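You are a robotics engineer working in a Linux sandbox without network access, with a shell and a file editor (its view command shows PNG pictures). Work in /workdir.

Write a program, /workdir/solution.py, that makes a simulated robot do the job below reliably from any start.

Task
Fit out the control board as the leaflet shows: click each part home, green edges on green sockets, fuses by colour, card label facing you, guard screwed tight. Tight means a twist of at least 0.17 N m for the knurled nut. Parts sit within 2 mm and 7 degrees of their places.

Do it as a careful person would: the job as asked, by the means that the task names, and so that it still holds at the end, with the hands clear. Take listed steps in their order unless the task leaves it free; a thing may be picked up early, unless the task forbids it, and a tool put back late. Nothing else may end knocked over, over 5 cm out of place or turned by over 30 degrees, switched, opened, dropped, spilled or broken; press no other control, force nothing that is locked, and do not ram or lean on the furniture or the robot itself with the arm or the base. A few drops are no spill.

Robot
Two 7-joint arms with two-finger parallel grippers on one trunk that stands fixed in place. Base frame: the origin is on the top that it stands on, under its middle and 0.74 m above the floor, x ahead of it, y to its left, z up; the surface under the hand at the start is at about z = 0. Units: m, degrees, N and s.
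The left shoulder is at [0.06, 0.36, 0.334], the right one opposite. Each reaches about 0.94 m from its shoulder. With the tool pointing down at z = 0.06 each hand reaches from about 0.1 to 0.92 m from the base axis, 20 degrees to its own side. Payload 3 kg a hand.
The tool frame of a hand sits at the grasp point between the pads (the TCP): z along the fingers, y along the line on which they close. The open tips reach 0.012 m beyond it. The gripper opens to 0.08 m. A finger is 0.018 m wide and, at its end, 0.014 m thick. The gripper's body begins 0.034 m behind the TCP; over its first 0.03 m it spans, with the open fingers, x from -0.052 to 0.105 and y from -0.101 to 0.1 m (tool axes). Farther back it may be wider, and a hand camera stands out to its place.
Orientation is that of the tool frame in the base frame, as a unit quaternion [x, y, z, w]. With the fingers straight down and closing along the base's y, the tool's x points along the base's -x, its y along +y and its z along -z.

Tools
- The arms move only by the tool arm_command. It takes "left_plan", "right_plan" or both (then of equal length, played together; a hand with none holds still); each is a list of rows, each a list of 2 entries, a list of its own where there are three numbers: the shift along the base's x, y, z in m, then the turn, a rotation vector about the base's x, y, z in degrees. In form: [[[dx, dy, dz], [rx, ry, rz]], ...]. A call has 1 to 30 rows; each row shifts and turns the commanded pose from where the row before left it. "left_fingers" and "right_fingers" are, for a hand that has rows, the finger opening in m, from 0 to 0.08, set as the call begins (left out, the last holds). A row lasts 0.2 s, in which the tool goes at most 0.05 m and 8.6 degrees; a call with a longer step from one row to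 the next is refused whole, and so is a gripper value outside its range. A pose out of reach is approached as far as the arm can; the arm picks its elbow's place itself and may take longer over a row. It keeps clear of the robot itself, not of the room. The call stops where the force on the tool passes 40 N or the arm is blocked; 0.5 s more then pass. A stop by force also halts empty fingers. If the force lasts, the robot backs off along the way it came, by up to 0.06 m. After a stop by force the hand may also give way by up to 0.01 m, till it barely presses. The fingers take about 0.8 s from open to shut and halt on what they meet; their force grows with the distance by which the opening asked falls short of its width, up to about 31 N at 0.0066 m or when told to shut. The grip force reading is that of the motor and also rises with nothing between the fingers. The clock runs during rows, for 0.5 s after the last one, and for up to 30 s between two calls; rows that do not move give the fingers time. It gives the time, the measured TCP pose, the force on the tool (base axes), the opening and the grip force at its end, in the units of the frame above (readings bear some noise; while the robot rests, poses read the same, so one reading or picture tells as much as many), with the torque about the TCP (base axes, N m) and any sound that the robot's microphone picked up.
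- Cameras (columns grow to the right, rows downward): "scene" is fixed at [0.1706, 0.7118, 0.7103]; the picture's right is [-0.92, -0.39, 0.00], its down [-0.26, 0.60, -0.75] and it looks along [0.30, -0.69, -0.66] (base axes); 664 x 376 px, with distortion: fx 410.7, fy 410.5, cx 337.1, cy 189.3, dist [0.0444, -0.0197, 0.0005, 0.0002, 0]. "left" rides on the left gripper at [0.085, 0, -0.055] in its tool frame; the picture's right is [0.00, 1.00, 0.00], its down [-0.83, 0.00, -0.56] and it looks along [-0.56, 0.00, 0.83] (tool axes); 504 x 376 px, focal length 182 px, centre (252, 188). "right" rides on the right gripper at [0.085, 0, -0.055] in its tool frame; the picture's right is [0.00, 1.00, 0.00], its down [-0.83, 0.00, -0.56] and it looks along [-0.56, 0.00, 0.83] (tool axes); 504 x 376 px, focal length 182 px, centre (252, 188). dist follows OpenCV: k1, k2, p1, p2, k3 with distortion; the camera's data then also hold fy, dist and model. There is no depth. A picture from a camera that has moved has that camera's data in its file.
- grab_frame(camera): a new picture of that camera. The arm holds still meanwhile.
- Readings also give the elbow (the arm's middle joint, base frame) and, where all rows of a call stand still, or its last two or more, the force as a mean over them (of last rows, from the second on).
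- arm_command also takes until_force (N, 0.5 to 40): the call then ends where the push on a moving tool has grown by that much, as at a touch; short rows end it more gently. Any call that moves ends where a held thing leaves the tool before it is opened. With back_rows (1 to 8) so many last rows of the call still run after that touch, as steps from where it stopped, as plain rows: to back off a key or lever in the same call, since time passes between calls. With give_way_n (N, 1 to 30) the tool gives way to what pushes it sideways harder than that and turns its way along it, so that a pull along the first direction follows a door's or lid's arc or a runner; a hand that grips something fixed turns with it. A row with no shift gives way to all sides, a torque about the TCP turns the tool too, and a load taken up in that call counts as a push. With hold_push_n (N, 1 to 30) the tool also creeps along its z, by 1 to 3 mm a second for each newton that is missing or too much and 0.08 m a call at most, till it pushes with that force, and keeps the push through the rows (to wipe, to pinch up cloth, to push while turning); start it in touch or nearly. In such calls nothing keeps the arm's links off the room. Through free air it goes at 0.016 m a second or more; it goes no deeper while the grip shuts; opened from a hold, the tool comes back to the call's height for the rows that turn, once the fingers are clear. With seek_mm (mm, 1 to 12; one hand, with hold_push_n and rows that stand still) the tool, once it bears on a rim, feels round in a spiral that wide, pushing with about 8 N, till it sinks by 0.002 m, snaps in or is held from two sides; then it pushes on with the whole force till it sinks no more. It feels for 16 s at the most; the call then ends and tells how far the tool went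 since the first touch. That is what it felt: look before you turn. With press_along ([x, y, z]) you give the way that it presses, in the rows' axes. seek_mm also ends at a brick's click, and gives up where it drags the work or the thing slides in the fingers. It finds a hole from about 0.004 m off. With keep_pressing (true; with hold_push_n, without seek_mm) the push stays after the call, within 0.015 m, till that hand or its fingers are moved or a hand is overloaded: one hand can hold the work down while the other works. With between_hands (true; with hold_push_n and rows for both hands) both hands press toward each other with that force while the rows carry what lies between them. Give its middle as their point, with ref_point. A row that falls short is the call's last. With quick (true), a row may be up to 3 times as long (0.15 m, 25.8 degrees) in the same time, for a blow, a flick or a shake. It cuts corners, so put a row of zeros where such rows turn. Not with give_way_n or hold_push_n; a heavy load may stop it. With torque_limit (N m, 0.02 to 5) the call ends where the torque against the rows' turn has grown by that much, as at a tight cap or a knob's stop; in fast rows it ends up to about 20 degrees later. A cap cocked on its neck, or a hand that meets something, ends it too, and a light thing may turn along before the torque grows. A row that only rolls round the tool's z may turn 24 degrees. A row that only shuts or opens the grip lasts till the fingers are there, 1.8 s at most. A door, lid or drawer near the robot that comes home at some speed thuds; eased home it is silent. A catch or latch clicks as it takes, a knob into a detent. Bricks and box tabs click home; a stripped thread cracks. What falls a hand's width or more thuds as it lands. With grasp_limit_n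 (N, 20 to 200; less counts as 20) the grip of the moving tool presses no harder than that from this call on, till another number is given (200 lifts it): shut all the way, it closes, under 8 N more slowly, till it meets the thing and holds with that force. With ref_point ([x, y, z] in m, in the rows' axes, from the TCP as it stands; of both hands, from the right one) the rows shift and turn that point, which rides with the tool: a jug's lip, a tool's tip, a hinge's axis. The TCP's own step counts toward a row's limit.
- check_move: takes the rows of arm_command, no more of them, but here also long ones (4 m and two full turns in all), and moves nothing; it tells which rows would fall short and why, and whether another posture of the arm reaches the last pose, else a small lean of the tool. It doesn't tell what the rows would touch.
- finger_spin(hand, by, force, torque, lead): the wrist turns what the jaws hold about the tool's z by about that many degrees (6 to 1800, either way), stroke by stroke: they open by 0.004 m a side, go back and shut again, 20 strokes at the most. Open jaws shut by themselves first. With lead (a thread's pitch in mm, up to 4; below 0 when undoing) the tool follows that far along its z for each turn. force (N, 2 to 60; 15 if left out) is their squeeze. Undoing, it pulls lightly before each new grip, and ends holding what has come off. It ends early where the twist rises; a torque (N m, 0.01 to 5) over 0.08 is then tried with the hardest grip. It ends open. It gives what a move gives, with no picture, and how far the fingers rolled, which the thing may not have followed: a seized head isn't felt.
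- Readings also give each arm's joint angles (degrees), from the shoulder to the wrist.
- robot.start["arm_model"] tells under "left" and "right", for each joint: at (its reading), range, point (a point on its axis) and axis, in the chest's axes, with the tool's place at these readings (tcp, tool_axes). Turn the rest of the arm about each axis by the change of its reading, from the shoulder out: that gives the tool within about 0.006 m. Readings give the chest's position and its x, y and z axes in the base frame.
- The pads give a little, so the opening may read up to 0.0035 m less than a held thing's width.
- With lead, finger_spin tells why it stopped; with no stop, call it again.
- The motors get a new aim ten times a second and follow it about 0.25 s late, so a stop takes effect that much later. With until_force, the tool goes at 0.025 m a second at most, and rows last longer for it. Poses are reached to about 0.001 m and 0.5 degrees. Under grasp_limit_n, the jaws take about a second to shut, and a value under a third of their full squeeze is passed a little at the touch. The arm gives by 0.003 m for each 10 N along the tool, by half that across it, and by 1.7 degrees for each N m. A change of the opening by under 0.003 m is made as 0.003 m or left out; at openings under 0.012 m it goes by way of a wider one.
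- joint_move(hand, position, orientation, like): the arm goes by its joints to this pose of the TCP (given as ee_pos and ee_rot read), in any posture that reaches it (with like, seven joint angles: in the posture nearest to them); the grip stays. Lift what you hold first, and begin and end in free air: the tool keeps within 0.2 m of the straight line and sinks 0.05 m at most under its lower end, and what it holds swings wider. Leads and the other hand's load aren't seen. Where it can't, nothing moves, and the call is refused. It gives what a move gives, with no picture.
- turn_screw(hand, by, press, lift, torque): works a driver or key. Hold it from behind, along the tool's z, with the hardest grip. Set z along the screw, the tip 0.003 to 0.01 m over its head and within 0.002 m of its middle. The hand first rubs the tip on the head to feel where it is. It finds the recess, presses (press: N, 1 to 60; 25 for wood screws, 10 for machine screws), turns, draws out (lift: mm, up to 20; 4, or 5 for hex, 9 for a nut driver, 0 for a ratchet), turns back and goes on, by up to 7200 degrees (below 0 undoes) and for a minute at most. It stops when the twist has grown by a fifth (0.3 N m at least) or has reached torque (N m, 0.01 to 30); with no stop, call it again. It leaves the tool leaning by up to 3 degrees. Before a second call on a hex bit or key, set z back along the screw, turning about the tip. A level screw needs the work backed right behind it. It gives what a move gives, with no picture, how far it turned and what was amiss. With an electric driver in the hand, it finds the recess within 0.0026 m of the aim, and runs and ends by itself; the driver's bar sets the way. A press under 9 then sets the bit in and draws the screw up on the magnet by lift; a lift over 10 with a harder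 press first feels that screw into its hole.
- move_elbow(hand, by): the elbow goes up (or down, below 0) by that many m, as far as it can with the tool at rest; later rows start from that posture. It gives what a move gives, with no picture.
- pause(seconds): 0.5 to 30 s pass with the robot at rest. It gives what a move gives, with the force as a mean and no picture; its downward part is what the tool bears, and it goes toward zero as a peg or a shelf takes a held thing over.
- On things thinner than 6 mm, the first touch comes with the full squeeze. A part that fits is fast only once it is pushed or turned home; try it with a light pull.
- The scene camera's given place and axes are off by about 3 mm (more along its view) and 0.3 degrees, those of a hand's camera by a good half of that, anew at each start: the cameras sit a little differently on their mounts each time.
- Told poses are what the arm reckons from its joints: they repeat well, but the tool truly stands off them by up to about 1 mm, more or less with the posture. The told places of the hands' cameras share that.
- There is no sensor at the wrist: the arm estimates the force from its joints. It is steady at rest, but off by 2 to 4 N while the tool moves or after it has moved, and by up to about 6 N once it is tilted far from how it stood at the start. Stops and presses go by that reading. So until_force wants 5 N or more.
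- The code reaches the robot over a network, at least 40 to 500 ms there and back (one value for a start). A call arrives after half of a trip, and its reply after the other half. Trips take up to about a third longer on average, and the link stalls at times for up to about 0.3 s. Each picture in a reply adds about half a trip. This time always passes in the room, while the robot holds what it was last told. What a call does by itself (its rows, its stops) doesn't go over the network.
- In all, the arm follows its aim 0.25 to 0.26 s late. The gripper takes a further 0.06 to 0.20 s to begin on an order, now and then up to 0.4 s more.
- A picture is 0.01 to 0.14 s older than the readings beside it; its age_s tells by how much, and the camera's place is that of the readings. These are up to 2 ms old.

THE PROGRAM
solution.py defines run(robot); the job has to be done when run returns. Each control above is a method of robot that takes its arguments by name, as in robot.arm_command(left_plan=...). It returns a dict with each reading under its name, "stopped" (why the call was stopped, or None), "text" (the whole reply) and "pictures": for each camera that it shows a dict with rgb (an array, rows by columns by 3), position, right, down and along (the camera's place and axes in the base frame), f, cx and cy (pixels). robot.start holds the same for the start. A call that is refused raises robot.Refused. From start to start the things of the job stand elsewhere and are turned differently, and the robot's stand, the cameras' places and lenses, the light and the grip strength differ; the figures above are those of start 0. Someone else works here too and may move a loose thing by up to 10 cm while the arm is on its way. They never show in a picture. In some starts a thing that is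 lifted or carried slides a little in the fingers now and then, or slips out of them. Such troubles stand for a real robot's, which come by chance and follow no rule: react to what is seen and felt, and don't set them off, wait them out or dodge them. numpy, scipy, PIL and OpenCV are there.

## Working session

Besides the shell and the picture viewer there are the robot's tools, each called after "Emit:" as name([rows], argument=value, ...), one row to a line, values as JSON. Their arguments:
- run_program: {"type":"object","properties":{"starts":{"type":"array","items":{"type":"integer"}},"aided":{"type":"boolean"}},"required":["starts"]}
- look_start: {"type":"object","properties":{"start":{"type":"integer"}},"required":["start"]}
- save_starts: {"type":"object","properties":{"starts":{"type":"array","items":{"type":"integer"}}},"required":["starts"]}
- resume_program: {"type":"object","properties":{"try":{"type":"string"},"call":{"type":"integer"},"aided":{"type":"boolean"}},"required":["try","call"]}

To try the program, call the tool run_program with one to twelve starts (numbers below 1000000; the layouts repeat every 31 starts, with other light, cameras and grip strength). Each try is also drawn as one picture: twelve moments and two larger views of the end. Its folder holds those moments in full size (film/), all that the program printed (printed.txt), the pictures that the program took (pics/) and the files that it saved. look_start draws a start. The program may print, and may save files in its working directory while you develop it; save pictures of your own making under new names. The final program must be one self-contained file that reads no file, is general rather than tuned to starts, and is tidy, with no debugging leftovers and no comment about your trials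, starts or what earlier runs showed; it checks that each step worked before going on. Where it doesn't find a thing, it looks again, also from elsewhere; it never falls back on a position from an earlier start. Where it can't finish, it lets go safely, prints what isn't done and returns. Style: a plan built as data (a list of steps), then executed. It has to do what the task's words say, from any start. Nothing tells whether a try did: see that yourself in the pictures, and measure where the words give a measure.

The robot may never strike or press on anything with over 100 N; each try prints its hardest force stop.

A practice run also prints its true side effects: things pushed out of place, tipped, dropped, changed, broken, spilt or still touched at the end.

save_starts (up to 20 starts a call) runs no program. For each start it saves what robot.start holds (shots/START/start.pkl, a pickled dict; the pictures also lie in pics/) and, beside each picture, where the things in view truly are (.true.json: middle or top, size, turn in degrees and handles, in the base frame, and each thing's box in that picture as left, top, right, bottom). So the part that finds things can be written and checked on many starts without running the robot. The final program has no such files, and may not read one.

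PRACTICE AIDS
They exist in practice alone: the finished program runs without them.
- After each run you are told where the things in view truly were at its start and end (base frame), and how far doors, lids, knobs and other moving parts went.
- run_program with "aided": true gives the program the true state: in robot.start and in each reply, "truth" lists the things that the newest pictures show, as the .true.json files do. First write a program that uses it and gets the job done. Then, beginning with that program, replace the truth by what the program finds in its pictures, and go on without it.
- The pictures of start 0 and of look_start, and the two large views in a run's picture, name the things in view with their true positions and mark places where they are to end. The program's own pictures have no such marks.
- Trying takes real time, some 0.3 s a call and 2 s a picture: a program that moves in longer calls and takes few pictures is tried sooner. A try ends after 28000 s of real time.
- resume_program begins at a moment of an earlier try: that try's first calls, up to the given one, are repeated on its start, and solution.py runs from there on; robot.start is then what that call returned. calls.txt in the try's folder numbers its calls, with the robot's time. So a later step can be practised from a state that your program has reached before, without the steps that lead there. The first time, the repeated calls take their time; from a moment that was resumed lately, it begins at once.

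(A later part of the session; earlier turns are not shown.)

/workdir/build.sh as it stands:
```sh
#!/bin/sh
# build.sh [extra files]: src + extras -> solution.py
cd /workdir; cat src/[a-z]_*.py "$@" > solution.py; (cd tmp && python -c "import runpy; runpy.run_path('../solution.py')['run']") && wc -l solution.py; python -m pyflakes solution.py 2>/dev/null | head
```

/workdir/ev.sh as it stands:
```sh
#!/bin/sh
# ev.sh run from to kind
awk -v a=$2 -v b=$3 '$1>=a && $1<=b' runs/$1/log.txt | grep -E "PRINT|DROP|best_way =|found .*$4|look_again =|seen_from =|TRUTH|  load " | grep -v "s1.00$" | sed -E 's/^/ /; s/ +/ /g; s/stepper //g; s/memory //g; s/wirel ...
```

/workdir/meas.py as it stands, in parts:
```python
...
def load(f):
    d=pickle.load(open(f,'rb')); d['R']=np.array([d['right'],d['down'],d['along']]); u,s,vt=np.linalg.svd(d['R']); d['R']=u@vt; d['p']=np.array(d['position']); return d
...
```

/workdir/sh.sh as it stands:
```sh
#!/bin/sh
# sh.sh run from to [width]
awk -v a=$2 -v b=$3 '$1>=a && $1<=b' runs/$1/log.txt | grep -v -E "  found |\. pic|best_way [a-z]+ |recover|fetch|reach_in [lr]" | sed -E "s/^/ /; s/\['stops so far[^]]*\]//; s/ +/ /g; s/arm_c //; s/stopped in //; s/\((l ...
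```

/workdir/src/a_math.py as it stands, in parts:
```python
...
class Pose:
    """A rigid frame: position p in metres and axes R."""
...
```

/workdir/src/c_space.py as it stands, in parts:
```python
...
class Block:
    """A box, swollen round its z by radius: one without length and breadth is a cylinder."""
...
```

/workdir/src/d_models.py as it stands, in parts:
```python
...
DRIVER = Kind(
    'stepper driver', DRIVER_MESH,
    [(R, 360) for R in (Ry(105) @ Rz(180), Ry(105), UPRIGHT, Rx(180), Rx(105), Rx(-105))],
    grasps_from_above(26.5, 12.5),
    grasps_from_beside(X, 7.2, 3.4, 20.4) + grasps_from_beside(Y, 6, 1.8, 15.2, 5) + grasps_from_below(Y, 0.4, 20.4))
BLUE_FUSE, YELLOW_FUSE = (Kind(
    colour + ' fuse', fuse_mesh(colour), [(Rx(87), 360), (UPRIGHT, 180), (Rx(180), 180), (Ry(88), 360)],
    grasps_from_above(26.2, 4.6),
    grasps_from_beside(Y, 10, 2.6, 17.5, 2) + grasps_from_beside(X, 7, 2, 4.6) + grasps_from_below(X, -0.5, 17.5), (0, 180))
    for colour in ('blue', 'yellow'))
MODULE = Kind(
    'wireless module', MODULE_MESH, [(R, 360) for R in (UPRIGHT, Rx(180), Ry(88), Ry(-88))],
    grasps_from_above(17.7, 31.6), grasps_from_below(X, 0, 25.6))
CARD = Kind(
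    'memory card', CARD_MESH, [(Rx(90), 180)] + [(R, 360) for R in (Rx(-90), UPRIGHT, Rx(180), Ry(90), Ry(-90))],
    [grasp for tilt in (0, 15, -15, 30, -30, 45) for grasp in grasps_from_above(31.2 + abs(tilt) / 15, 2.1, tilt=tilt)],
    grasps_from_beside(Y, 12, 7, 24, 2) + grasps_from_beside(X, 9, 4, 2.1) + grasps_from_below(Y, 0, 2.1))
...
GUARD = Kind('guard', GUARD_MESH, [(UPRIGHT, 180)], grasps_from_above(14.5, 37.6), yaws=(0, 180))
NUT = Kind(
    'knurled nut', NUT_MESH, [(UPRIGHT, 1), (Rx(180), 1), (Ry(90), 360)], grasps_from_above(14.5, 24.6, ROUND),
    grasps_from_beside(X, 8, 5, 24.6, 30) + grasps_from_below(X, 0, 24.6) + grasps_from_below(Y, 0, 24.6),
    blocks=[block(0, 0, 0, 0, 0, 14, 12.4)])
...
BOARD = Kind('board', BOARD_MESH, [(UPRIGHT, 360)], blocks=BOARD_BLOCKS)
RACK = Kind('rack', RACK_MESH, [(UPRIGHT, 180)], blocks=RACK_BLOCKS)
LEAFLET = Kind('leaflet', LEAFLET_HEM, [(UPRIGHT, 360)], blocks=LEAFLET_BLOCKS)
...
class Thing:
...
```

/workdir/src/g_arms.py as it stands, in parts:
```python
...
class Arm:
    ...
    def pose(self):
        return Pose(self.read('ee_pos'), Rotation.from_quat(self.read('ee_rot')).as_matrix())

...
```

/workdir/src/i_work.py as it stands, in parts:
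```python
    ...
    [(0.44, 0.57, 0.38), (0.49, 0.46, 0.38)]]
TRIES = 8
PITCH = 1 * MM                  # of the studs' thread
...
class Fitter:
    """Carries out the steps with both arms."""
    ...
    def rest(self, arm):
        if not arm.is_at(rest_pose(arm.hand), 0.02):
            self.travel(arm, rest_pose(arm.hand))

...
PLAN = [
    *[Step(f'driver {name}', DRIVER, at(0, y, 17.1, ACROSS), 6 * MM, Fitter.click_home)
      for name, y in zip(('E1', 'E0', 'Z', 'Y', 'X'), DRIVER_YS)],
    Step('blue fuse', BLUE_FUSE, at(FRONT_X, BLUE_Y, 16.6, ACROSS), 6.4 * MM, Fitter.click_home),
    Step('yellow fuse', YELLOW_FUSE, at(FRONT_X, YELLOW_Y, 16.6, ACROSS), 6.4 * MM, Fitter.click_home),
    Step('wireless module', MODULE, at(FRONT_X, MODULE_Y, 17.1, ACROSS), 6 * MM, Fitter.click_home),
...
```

```bash
cd /workdir && ./ev.sh 046_start355 640 930 card 190 | grep -E "card" | head -40; ./sh.sh 046_start355 640 930 | awk '/^[0-9]+ drag (left|right)/{p=16} p>0{print; p--}' | grep -v -E "go_to|joint|travel" | head -50; cat tmp/t5.py | head -30
```

```text
682 found card[315.4 152.8 16.6]h-117 up[-0. -1. 0.02] s0.55
682 best_way = Way(151 right card[315.4 152.8 16.6]h-117 up[-0. -1. 0.02] s0.55 w0.0 meet None aside None sp12 drag [-0.0106 0.0106 0. ])
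690 PRINT card: the card had to be dragged out of a tight spot
739 found card[310.2 158.2 17.2]h-119 up[-0. -1. 0.06] s0.55
739 best_way = Way(99 right card[310.2 158.2 17.2]h-119 up[-0. -1. 0.06] s0.55 w0.0 meet None aside None sp12 drag [0. 0.04 0. ])
747 PRINT card: the card had to be dragged out of a tight spot
798 found card[311.6 175.9 16.7]h-119 up[-0.01 -1. -0. ] s0.55
798 best_way = Way(114 right card[311.6 175.9 16.7]h-119 up[-0.01 -1. -0. ] s0.55 w0.0 meet None aside None sp12 drag [0. 0.04 0. ])
806 PRINT card: the card had to be dragged out of a tight spot
856 found card[312.2 197.2 16.8]h-120 up[ 0.01 -1. 0.03] s0.60
856 best_way = Way(127 right card[312.2 197.2 16.8]h-120 up[ 0.01 -1. 0.03] s0.60 w0.0 meet None aside None sp12 drag [0.0065 0.0241 0. ])
864 PRINT card: the card had to be dragged out of a tight spot
914 found card[313.5 211.6 16.8]h-130 up[ 0.01 -1. 0.02] s0.62
914 best_way = Way(104 right card[313.5 211.6 16.8]h-130 up[ 0.01 -1. 0.02] s0.62 w0.0 meet None aside None sp12 drag [0. 0.04 0. ])
923 PRINT card: the card had to be dragged out of a tight spot
928 PRINT FAILED card
682 drag right [315.4 152.8 30.6]y-0 l0,-0 .
683 . r 1 fingers=0.0 -> [240.3 -710.4 330.0]y-60 l0,-0 F [-1.0, -0.1, 0.8] op 0.0 27.4
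688 . r 13 force=6 -> [315.2 152.6 28.7]y0 l0,-0 F [-2.3, -0.4, 2.1] op 0.01 0.2 row 12 : the force on the tool passed its limit at 40 N (the readings
689 . r 8 n=6 n=15 -> [304.8 163.5 28.8]y0 l0,-0 F [1.1, -3.2, 3.7] op 0.0 0.2
690 . r 2 -> [305.7 162.0 44.1]y0 l0,-0 F [0.1, -1.0, -0.9] op 0.0 0.1
690 PRINT memory card: the memory card had to be dragged out of a tight spot
739 drag right [310.2 158.2 32.2]y-150 l-0,-0 .
740 . r 1 fingers=0.0 -> [240.0 -709.9 330.2]y-60 l-0,-0 F [-1.5, 2.0, -0.3] op 0.0 26.6
745 . r 13 force=6 -> [310.3 157.9 28.8]y-150 l-0,-0 F [-0.4, 0.8, -0.1] op 0.0 26.7 row 13 : TOUCH
746 . r 21 n=6 n=15 -> [310.9 180.7 28.8]y-150 l-0,-0 F [-2.9, -0.1, -1.1] op 0.0 0.1 row 13 : the force on the tool passed its limit at 40 N (the rea
747 . r 2 -> [310.6 177.9 46.0]y-150 l-0,-0 F [-2.4, 2.4, -1.4] op 0.0 0.1
747 PRINT memory card: the memory card had to be dragged out of a tight spot
798 drag right [311.6 175.9 30.7]y0 l-0,0 .
799 . r 1 fingers=0.0 -> [239.9 -709.9 329.9]y-60 l0,-0 F [-1.4, 1.4, -0.9] op 0.0 26.6
804 . r 13 force=6 -> [312.4 176.9 28.8]y-0 l0,0 F [-2.0, 0.8, 0.9] op 0.0 27.1 row 13 : TOUCH
805 . r 21 n=6 n=15 -> [311.9 205.0 28.8]y-0 l-0,0 F [-0.6, -0.8, -0.1] op 0.0 0.1 row 18 : the force on the tool passed its limit at 41 N (the readin
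806 . r 2 -> [311.9 203.8 46.4]y-0 l-0,0 F [-0.1, 0.4, -1.8] op 0.0 0.2
806 PRINT memory card: the memory card had to be dragged out of a tight spot
856 drag right [312.2 197.2 31.8]y-0 l0,0 .
857 . r 1 fingers=0.0 -> [240.2 -709.5 329.8]y-60 l0,-0 F [-0.9, 0.8, -2.6] op 0.0 27.2
862 . r 13 force=6 -> [312.5 197.1 28.8]y-0 l-0,-0 F [0.9, -0.1, 0.0] op 0.0 27.4 row 13 : TOUCH
863 . r 13 n=6 n=15 -> [319.0 222.3 28.6]y-0 l-0,-0 F [-2.4, -4.3, 6.7] op 0.0 27.1
864 . r 2 -> [318.5 221.4 42.9]y-0 l0,0 F [0.4, 0.5, -0.2] op 0.0 27.2
864 PRINT memory card: the memory card had to be dragged out of a tight spot
914 drag right [313.5 211.6 31.8]y180 l-0,-0 .
915 . r 1 fingers=0.0 -> [239.6 -709.4 329.7]y-60 l0,-0 F [-0.1, -1.8, -0.9] op 0.0 27.7
921 . r 13 force=6 -> [313.9 211.4 28.9]y-180 l-0,0 F [0.4, -0.1, -0.1] op 0.0 26.5 row 13 : TOUCH
922 . r 21 n=6 n=15 -> [313.1 250.4 28.9]y-180 l-0,-0 F [-1.8, -3.4, 4.5] op 0.0 27.2
923 . r 2 -> [313.4 249.5 44.7]y-180 l0,-0 F [-2.2, 0.6, -3.5] op 0.0 27.4
923 PRINT memory card: the memory card had to be dragged out of a tight spot
exec(open('/workdir/dev.py').read())
K={k.name:k for k in (DRIVER,BLUE_FUSE,YELLOW_FUSE,MODULE,CARD,GUARD,NUT,BOARD,RACK,LEAFLET)}
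def load_table(s):
    d=pk(f'/workdir/tmp/tb{s}.pkl'); tb=Table(); tb.clutter=[Block(Pose(p,R),h,r) for p,R,h,r in d['clutter']]
    for n,p,R in d['things']:
        t=Thing(K[n],Pose(p,R))
        if t.kind is BOARD: tb.board=t
        elif t.kind is RACK: tb.rack=t
        elif t.kind is LEAFLET: tb.leaflet=t
        else: tb.loose.append(t)
    return tb
if __name__=='__main__':
  for k in (DRIVER,BLUE_FUSE,MODULE,CARD):
    if len(sys.argv)<2: print(k.name,[[int(can_pass(a,b)) for b in k.fitting] for a in k.passing])
  for s in map(int,sys.argv[1:]):
    tb=load_table(s); pl=Planner(tb); o=f'{s}:'; t0=time.time()
    for st in PLAN:
        for it in range(3):
            w=pl.best_way(st)
            if not w: o+=f' [{st.name} NONE]'; break
            o+=f" {st.kind.name.split()[-1][:2]}{w.hand[0].upper()}{'>' if w.meeting else '~' if w.aside else ''}{w.cost:.0f}"
            tb.loose.remove(w.thing)
            if w.aside: tb.loose.append(Thing(st.kind,w.aside))
            else: break
        tb.seated.append(Thing(st.kind,tb.board.pose@st.seat))
    print(o,'t%.0f'%(time.time()-t0),flush=True)
```

```bash
cd /workdir && sed -i 's/^TRIES = 8/TRIES = 12/' src/i_work.py && cat > resume2.py <<'E'

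def _run(robot):
    KINDS={k.name:k for k in (DRIVER,BLUE_FUSE,YELLOW_FUSE,MODULE,CARD,GUARD,NUT,BOARD,RACK,LEAFLET)}
    U=lambda t:t and Thing(KINDS[t[0]],Pose(t[1],t[2]),t[3])
    step,big,loose,seated,cl=pickle.load(open('/workdir/tmp/scene_046_start345_1000.pkl','rb'))
    f=Fitter(robot); tb=f.table; tb.leaflet,tb.board,tb.rack=map(U,big); tb.loose=[t for t in map(U,loose) if t.kind is not CARD]; tb.seated=[Thing(s.kind,tb.board.pose@s.seat) for s in PLAN[:9]]; tb.clutter=[Block(Pose(p,R),h,r) for p,R,h,r in cl]
    f.rest(f.arms['left'])
E
./build.sh hook.py resume2.py; ls runs | tail -3; sed -n 1028,1032p runs/046_start345/calls.txt | cut -c1-200
```

```text
2390 solution.py
046_start363
046_start367
046_start371
1028 1892.8 s arm_command
1029 1896.6 s check_move
1030 1897.5 s joint_move
1031 1898.7 s check_move
1032 1899.5 s joint_move
```

Emit:
resume_program(try="046_start345", call=1028, aided=true)

```text
start 345: the program ran to its end; ended at 1912 s after 9 calls; force stops 1, the hardest at 40 N; side effects: none; picture: runs/047_start345/film.png
truly, at the start (base frame, m): driver guard middle [0.334, -0.113, 0.005], turned -102.0 degrees; stepper driver middle [0.091, 0.207, 0.008], turned -164.0 degrees; stepper driver middle [0.205, 0.29, 0.008], turned -175.0 degrees; stepper driver middle [0.36, 0.291, 0.008], turned -37.0 degrees; stepper driver middle [0.173, 0.237, 0.008], turned 149.0 degrees; stepper driver middle [0.096, 0.058, 0.008], turned 65.0 degrees; fuse middle [0.098, -0.074, 0.007], turned 97.0 degrees; fuse middle [0.223, -0.072, 0.002], turned 7.0 degrees; wireless module middle [0.255, 0.368, 0.007], turned 33.0 degrees; memory card middle [0.077, -0.152, 0.021], turned -101.0 degrees; knurled nut middle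 [0.071, 0.115, 0.007], turned -1.0 degrees; knurled nut middle [0.37, 0.123, 0.007], turned 177.0 degrees; leaflet middle [0.526, 0.19, 0.133], turned -90.0 degrees
truly, at the end (base frame, m): driver guard middle [0.334, -0.113, 0.005], turned -102.0 degrees; stepper driver middle [0.243, 0.09, 0.029], turned -90.0 degrees; stepper driver middle [0.243, 0.146, 0.029], turned -90.0 degrees; stepper driver middle [0.243, 0.118, 0.029], turned -90.0 degrees; stepper driver middle [0.243, 0.062, 0.029], turned -90.0 degrees; stepper driver middle [0.243, 0.034, 0.029], turned -90.0 degrees; fuse middle [0.185, 0.163, 0.026], turned 90.0 degrees; fuse middle [0.304, 0.108, 0.002], turned 2.0 degrees; wireless module middle [0.185, 0.082, 0.025], turned -90.0 degrees; memory card middle [0.185, 0.028, 0.03], turned -90.0 degrees; knurled nut middle [0.071, 0.115, 0.007], turned -1.0 degrees; knurled nut middle [0.37, 0.123, 0.007], turned 177.0 degrees; cross brace middle [0.25, -0.755, 0.005], turned -82.0 degrees; sun gear middle [0.25, -0.865, 0.034], turned -80.0 degrees; ring gear middle [0.085, -0.8, 0.008], turned -90.0 degrees
```

```bash
cd /workdir && cut -c1-220 runs/047_start345/log.txt | sed -E 's/ +/ /g'; grep -E "PRINT" runs/046_start345/log.txt | head -14 | cut -c1-120
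```

```text
 0 0.0 travel left [240.0 710.0 330.0]y60 l0,-0
 0 0.0 go_to left .
 1 0.0 REFUSED joint_move it found no way there; nothing moved
 2 0.0 . check ["left hand would fall short: row 2, 3, 4 (row 2: the arm would meet the robot's body; short by 0.011 m and 3.0 degrees; another posture of the arm reaches the last pose)"]
 3 1901.5 . l joint 0 -> [218.8 0.8 179.4]y69 l-22,2 F [0.8, -1.2, -0.3] T -0.11 op 0.0136 0.0 q -53 36 99 162 -66 20 -185 
 4 1903.1 . l joint 0 -> [257.7 -12.3 131.4]y79 l-4,-16 F [-0.4, -1.2, 1.0] T -0.08 op 0.0136 0.2 q -25 16 83 153 -68 30 -164 
 5 1904.7 . l joint 0 -> [291.8 -84.9 228.5]y91 l-5,-45 F [0.6, -1.1, 0.9] T 0.15 op 0.0136 0.0 q 1 -5 68 143 -69 38 -143 
 6 1906.5 . l joint 0 -> [462.7 160.3 355.0]y-169 l32,-23 F [-0.7, -0.7, 1.6] T -0.1 op 0.0136 0.1 q -1 -21 38 138 -30 63 -120 
 7 1908.2 . l joint 0 -> [401.2 303.2 464.9]y-99 l-4,4 F [1.1, 0.0, 0.6] T -0.08 op 0.0136 0.0 q 1 -36 4 132 7 88 -95 
 8 1910.4 . l joint 0 -> [392.5 535.9 398.8]y-19 l-3,0 F [2.1, 0.0, 0.2] T -0.1 op 0.0136 0.1 q -25 -32 -3 140 1 74 -47 
 9 1912.3 . l joint 0 -> [238.8 710.7 329.9]y60 l-0,-0 F [0.1, -0.8, -0.2] T -0.07 op 0.0136 0.0 q -52 -27 -10 146 -5 61 1 
 9 1912.3 go_to = True cpu 5.2
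 9 1912.3 END cpu 6.194472527
  41   84.7   PRINT driver E1: FORCED
 244  471.4   PRINT driver Z: the stepper driver is no longer where it was
 318  637.0   PRINT driver Z: FORCED
 686 1293.8   PRINT yellow fuse: FORCED
 750 1412.5   PRINT yellow fuse: the right hand did not get hold of the yellow fuse
 816 1537.5   PRINT yellow fuse: the yellow fuse slipped out of the right hand
1039 1904.1   PRINT guard: the left hand does not get to [0.24 0.71 0.33]
1057 1925.9   PRINT guard: the left hand does not get to [0.24 0.71 0.33]
1075 1947.1   PRINT guard: the left hand does not get to [0.24 0.71 0.33]
1093 1967.7   PRINT guard: the left hand does not get to [0.24 0.71 0.33]
1111 1988.3   PRINT guard: the left hand does not get to [0.24 0.71 0.33]
1129 2009.1   PRINT guard: the left hand does not get to [0.24 0.71 0.33]
1138 2019.8  PRINT FAILED guard
1138 2019.8  PRINT Not done: guard, right nut, left nut
```

```bash
cd /workdir && ./sh.sh 046_start345 810 1000 175 | grep -v -E "go_to|joint|travel|found" | head -120
```

```text
810 look_again right yellow fuse[304.4 96.8 2.2]h-175 up[0. 1. 0.05] s0.74
811 look_again = yellow fuse[304.6 94.8 2.3]h-175 up[0. 1. 0.05] s0.77
811 TRUTH fuse [0.304, 0.095, 0.002] -175.0 87 err [0.6 -0.2 0.3]
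812 . r 3 -> [304.3 94.9 38.9]y-85 l-0,-0 F [0.8, -0.8, 2.0] op 0.0271 0.0 
813 . r 12 force=6 -> [304.4 94.7 15.7]y-85 l0,0 F [0.7, -1.2, -0.2] op 0.0271 0.1 
814 . r 3 force=6 -> [304.5 94.8 15.3]y-85 l0,0 F [1.3, -0.8, 1.5] op 0.0274 0.3 row 2 : TOUCH
814 reach_in = True
815 . r 1 fingers=0.0 -> [304.5 94.8 15.3]y-85 l0,0 F [2.0, 0.3, 2.3] op 0.0179 24.2 
815 take = True
816 . r 9 -> [304.2 94.0 60.4]y-85 l0,0 F [-0.1, -1.9, 1.5] op 0.0 17.8 row 7 : the held thing left the tool 
816 PRINT yellow fuse: the yellow fuse slipped out of the right hand
821 survey .
847 . r 1 fingers=0.08 -> [239.9 -709.7 329.8]y-60 l0,0 F [2.0, -0.7, 0.8] op 0.0798 0.0 
869 best_way = Way(558 right yellow fuse[307.4 74.8 2.2]h-174 up[0. 1. 0.05] s0.75 w19.0 meet None aside [412.1 -85.7 1.7]y-54 l54,-75 sp12 drag None)
869 take right yellow fuse[307.4 74.8 2.2]h-174 up[0. 1. 0.05] s0.75 .
870 . r 1 fingers=0.031 -> [240.0 -709.6 329.9]y-60 l0,0 F [3.1, -0.5, -0.1] op 0.0317 0.0 
875 look_again right yellow fuse[307.4 74.8 2.2]h-174 up[0. 1. 0.05] s0.75
876 look_again = yellow fuse[306.3 73.9 2.4]h-175 up[0. 1. 0.05] s0.76
876 TRUTH fuse [0.307, 0.073, 0.002] -174.0 87 err [-0.7 0.9 0.4]
877 . r 1 fingers=0.027 -> [307.3 70.1 74.4]y96 l0,-0 F [1.1, 0.0, 1.1] op 0.0267 0.0 
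878 . r 3 -> [306.9 69.8 39.5]y95 l0,-0 F [0.3, 0.6, 2.0] op 0.0267 0.2 
879 . r 12 force=6 -> [307.1 70.5 16.3]y95 l0,0 F [2.0, 0.4, 2.4] op 0.0267 0.1 
880 . r 4 force=6 -> [307.2 70.1 15.5]y95 l0,0 F [4.0, -2.2, 2.3] op 0.0269 0.0 row 3 : TOUCH
880 reach_in = True
881 . r 1 fingers=0.0 -> [307.2 70.1 15.5]y95 l0,0 F [3.8, -1.9, 1.8] op 0.017 24.2 
881 take = True
882 . r 9 -> [307.0 70.6 92.0]y95 l0,-0 F [0.6, -2.2, 2.0] op 0.017 24.3 
882 put_down right [412.1 -85.7 1.7]y-54 l54,-75
886 . r 4 -> [416.5 -82.1 39.8]y36 l0,-0 F [-0.1, 0.6, 1.7] op 0.017 23.7 
887 . r 15 force=6 -> [417.1 -82.0 15.1]y36 l0,-0 F [2.6, -1.3, 0.3] op 0.017 23.9 row 14 : TOUCH
888 . r 1 fingers=0.031 -> [417.1 -82.0 15.0]y36 l-0,0 F [2.1, -0.1, 0.1] op 0.0311 0.0 
889 . r 3 -> [415.9 -82.7 54.1]y36 l0,-0 F [3.2, 1.5, -0.6] op 0.0311 0.1 
890 . r 1 fingers=0.0 -> [416.0 -82.6 54.2]y36 l0,-0 F [3.2, 1.6, -0.4] op 0.0 18.5 
891 . r 1 fingers=0.027 -> [416.0 -82.6 54.1]y36 l0,-0 F [3.2, 1.8, -0.5] op 0.0269 0.1 
892 . r 2 -> [417.3 -82.8 74.3]y36 l0,0 F [2.4, 0.0, -0.7] op 0.0269 0.1 
892 best_way = Way(109 left yellow fuse[420.0 -80.0 2.2]h126 up[0. 1. 0.05] s1.00 w17.5 meet [439.9 -221.2 111.8]y-179 l-134,-1 aside None sp12 drag None)
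895 take left yellow fuse[420.0 -80.0 2.2]h126 up[0. 1. 0.05] s1.00 .
896 . l 1 fingers=0.0295 -> [240.5 710.2 329.9]y60 l-0,0 F [1.1, 0.0, 0.5] op 0.0292 0.1 
900 look_again left yellow fuse[420.0 -80.0 2.2]h126 up[0. 1. 0.05] s1.00
901 look_again = yellow fuse[419.3 -79.2 2.3]h126 up[0. 1. 0.05] s0.75
901 TRUTH fuse [0.419, -0.08, 0.002] 126.0 87 err [0.3 0.8 0.3]
902 . l 3 -> [411.5 -84.7 38.3]y36 l3,-4 F [1.0, 0.2, 0.5] op 0.0292 0.2 
903 . l 12 force=6 -> [412.5 -83.2 15.3]y36 l3,-4 F [0.4, 0.1, 0.3] op 0.0292 0.0 
904 . l 4 force=6 -> [413.1 -83.3 13.2]y36 l3,-4 F [1.6, 0.8, 0.8] op 0.0292 0.1 row 4 : TOUCH
904 reach_in = True
905 . l 1 fingers=0.0 -> [413.1 -83.4 13.2]y36 l3,-4 F [0.3, -0.5, 1.0] op 0.017 23.7 
905 take = True
906 . l 8 -> [407.9 -86.1 89.7]y36 l3,-4 F [1.5, -0.2, 0.1] op 0.017 23.9 
906 pass_on left Way(109 left yellow fuse[420.0 -80.0 2.2]h126 up[0. 1. 0.05] s1.00 w17.5 meet [439.9 -221.2 111.8]y-179 l-134,-1 aside None sp12 drag None)
913 inspect_load .
913 load [-0.2 -0.2 -0.4] sw0.5 s0.65
913 TRUTH fuse [0.44, -0.227, 0.119] 0.0 46 err [0.2 -1.1 0.2]
914 . r 1 fingers=0.0166 -> [240.6 -710.3 329.6]y-60 l0,-0 F [1.3, -0.4, 0.6] op 0.017 0.2 
918 seen_from . yellow fuse[-6.8 -0.2 11.4]h90 up[-0. -1. 0.04] s0.65
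918 seen_from = yellow fuse[439.4 -227.8 119.9]h0 up[-0.01 0.72 0.69] s0.71
918 TRUTH fuse [0.44, -0.228, 0.119] 0.0 46 err [-0.6 0.2 0.9]
919 . r 3 -> [439.7 -253.0 144.4]y-0 l46,0 F [0.9, -1.0, 0.2] op 0.017 0.1 
920 . r 10 force=6 -> [439.2 -240.4 131.2]y-0 l46,0 F [3.1, -3.8, -1.7] op 0.017 0.0 
921 . r 1 fingers=0.0 -> [440.2 -240.5 131.1]y-0 l46,0 F [1.1, -3.9, -1.1] op 0.0041 24.6 
922 . l 1 fingers=0.0295 -> [440.1 -215.3 122.1]y-90 l-46,0 F [1.6, 0.3, -1.4] op 0.0299 0.0 
923 . l 4 -> [440.5 -171.7 163.5]y-90 l-46,0 F [2.5, -1.2, -0.9] op 0.0299 0.0 
928 pass_on = right
928 click_home right yellow fuse
928 set_on right yellow fuse
928 gauge right yellow fuse
928 aim right yellow fuse
933 inspect_load . .
933 load [-0.3 -0.1 1.6] sw1.0 s0.70
933 TRUTH fuse [0.185, 0.13, 0.05] 90.0 1 err [0.0 -0.0 -0.6]
933 aim = [184.5 128.0 44.0]y90 l1,0
933 lower right [184.8 128.0 44.0]y110 l1,0 yellow fuse
934 . r 3 -> [184.9 127.3 55.6]y110 l1,0 F [1.1, 0.1, 2.0] op 0.0041 23.9 
935 . r 8 force=6 -> [185.4 128.6 50.1]y110 l1,0 F [3.2, -0.5, 2.1] op 0.0041 24.3 row 5 : TOUCH
936 . r 3 n=6 -> [185.3 128.6 50.1]y110 l1,0 F [5.3, -2.3, 7.1] op 0.0041 24.9 
936 lower = 0.0061
936 gauge = [184.5 128.3 43.7]y90 l1,0
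936 lower right [184.5 128.3 43.7]y90 l1,0 yellow fuse
937 . r 1 -> [184.3 128.4 53.0]y110 l1,0 F [3.0, -0.1, 0.2] op 0.0041 24.6 
938 . r 3 -> [184.8 128.4 55.3]y90 l1,-0 F [0.5, -1.1, -0.7] op 0.0041 23.7 
939 . r 8 force=6 -> [185.1 129.0 48.2]y90 l1,0 F [1.5, 0.1, 2.4] op 0.0041 24.6 row 6 : TOUCH
940 . r 3 n=6 -> [185.1 128.9 48.2]y90 l1,0 F [0.1, 0.3, 6.2] op 0.0041 23.9 
940 lower = 0.0045
940 set_on = [184.5 128.3 43.7]y90 l1,0
940 press right [184.5 128.3 43.7]y90 l1,0
941 . r 2 -> [185.1 128.8 47.9]y90 l1,0 F [-0.9, -1.9, 10.3] op 0.0041 24.3 
942 . r 2 -> [185.4 128.5 47.7]y90 l1,-0 F [-0.6, -2.0, 12.9] op 0.0041 24.2 
943 . r 2 -> [185.2 128.3 44.7]y90 l1,-0 F [2.3, 0.4, 9.9] op 0.0041 23.9 
944 . r 2 -> [185.1 128.3 43.2]y90 l1,-0 F [0.5, -0.5, 12.0] op 0.0041 23.8 ['heard: snap']
945 . r 2 -> [185.1 128.3 43.2]y90 l1,-0 F [-0.1, -3.2, 18.4] op 0.0041 23.8 
946 . r 1 -> [185.1 128.3 43.2]y90 l1,-0 F [1.3, -0.9, 6.2] op 0.0041 23.8 
946 press = True
946 leave right yellow fuse
947 . r 1 fingers=0.014 -> [185.1 128.3 43.1]y90 l1,-0 F [1.7, 0.7, 1.8] op 0.0143 0.1 
948 . r 4 -> [184.8 128.5 90.9]y90 l1,-0 F [1.8, -0.4, 0.1] op 0.0143 0.0 
948 carry_out = True
948 carry_out wireless module .
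948 best_way = Way(336 right wireless module[255.4 370.4 8.0]h33 up[0. 0. 1.] s0.78 w25.5 meet None aside [300.0 240.0 0.0]y-117 l0,0 sp12 drag None)
948 take right wireless module[255.4 370.4 8.0]h33 up[0. 0. 1.] s0.78 .
949 . r 1 fingers=0.0375 -> [184.7 128.4 90.6]y90 l1,-0 F [1.5, 0.0, -0.2] op 0.0373 0.2 
953 . r 10 -> [268.2 350.8 72.1]y123 l17,11 F [2.7, -2.2, -0.8] op 0.0373 0.1 
954 look_again right wireless module[255.4 370.4 8.0]h33 up[0. 0. 1.] s0.78
955 look_again = wireless module[254.7 367.7 7.8]h34 up[0. 0. 1.] s0.62
955 TRUTH wireless module [0.255, 0.368, 0.007] 33.0 0 err [-0.3 -0.3 0.8]
956 . r 3 -> [259.9 358.8 38.5]y124 l17,11 F [1.6, -1.2, 0.0] op 0.0373 0.0 
957 . r 13 force=6 -> [256.0 365.4 15.6]y124 l17,11 F [0.9, -0.1, 2.1] op 0.0373 0.1 
957 reach_in = True
958 . r 1 fingers=0.0 -> [256.0 365.4 15.8]y124 l17,11 F [0.9, -0.1, 2.3] op 0.0253 23.9 
958 take = True
959 . r 8 -> [267.3 348.5 88.9]y124 l17,11 F [1.5, -1.0, -0.4] op 0.0253 24.5 
959 put_down right [300.0 240.0 0.0]y-117 l0,0
962 . r 4 -> [302.2 239.7 39.1]y153 l9,18 F [3.1, -2.0, 1.8] op 0.0253 24.4 
963 . r 15 force=6 -> [302.1 238.5 15.9]y154 l9,18 F [3.0, -0.4, 0.0] op 0.0255 24.1 row 15 : TOUCH
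964 . r 1 fingers=0.0375 -> [302.1 238.6 15.8]y154 l9,18 F [3.0, -0.2, 0.1] op 0.0375 0.0 
965 . r 3 -> [314.5 232.5 51.4]y153 l9,18 F [2.2, 0.7, -1.0] op 0.0375 0.0 
966 . r 1 fingers=0.0 -> [314.6 232.4 51.4]y153 l9,18 F [2.9, -1.1, -0.7] op 0.0 17.1 
967 . r 1 fingers=0.0375 -> [314.6 232.4 51.4]y153 l9,18 F [2.8, -1.0, -0.3] op 0.038 0.0 
968 . r 2 -> [319.8 229.6 71.2]y153 l9,18 F [1.4, -1.9, 0.3] op 0.038 0.1 
968 best_way = Way(70 right wireless module[300.0 240.0 6.3]h63 up[0. 0. 1.] s1.00 w31.6 meet None aside None sp12 drag None)
968 take right wireless module[300.0 240.0 6.3]h63 up[0. 0. 1.] s1.00 .
969 . r 1 fingers=0.0436 -> [319.7 229.7 70.9]y154 l9,18 F [2.0, -0.7, 0.2] op 0.0439 0.0 
```

```bash
cd /workdir && ./py tmp/t8.py 046_start367 591 2>&1 | tail -3; grep -E " survey \." runs/046_start367/log.txt | head -5; grep -lE "best_way = Way\(0 .*nut" runs/0[34]*/log.txt
```

```text
67 2 step 0 8 [] t63
   2    3.3   survey .
  94  166.8   survey .
 230  396.9   survey .
 335  574.4   survey .
 419  755.9   survey .
runs/030_start124/log.txt
runs/042_start289/log.txt
```

```bash
cd /workdir && grep -E " survey \." runs/046_start367/log.txt | sed -n 6,7p; for r in 030_start124 042_start289; do grep -E " survey \.|best_way = Way\(0 .*nut" runs/$r/log.txt | grep -B1 "Way" | cut -c1-100; done
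```

```text
 589 1041.9   survey .
 637 1106.5   survey .
 608  960.6   survey .
 647 1008.8    best_way = Way(0 right knurled nut[343.5 175.5 69.1]h-0 up[0. 0. 1.] s0.76 w24.6 meet
1214 2578.7   survey .
1261 2653.1    best_way = Way(0 right knurled nut[343.8 5.6 69.2]h0 up[0. 0. 1.] s0.81 w24.6 meet No
```

```bash
cd /workdir && (./py tmp/t8.py 046_start367 589 2>&1 | tail -2) & (cd /workdir; ./py tmp/t8.py 042_start289 1214 2>&1 | tail -2); wait; cd /workdir; ./build.sh hook.py; cp -r src src_bak_047; df -h /workdir | tail -1
```

```text
89 2 step 0 8 [] t58
89 1214 step 10 20 [] t28
67 2 step 0 8 [] t64
67 589 step 5 20 [] t51
2383 solution.py
/dev/vda        252G   14G   68G  17% /
```

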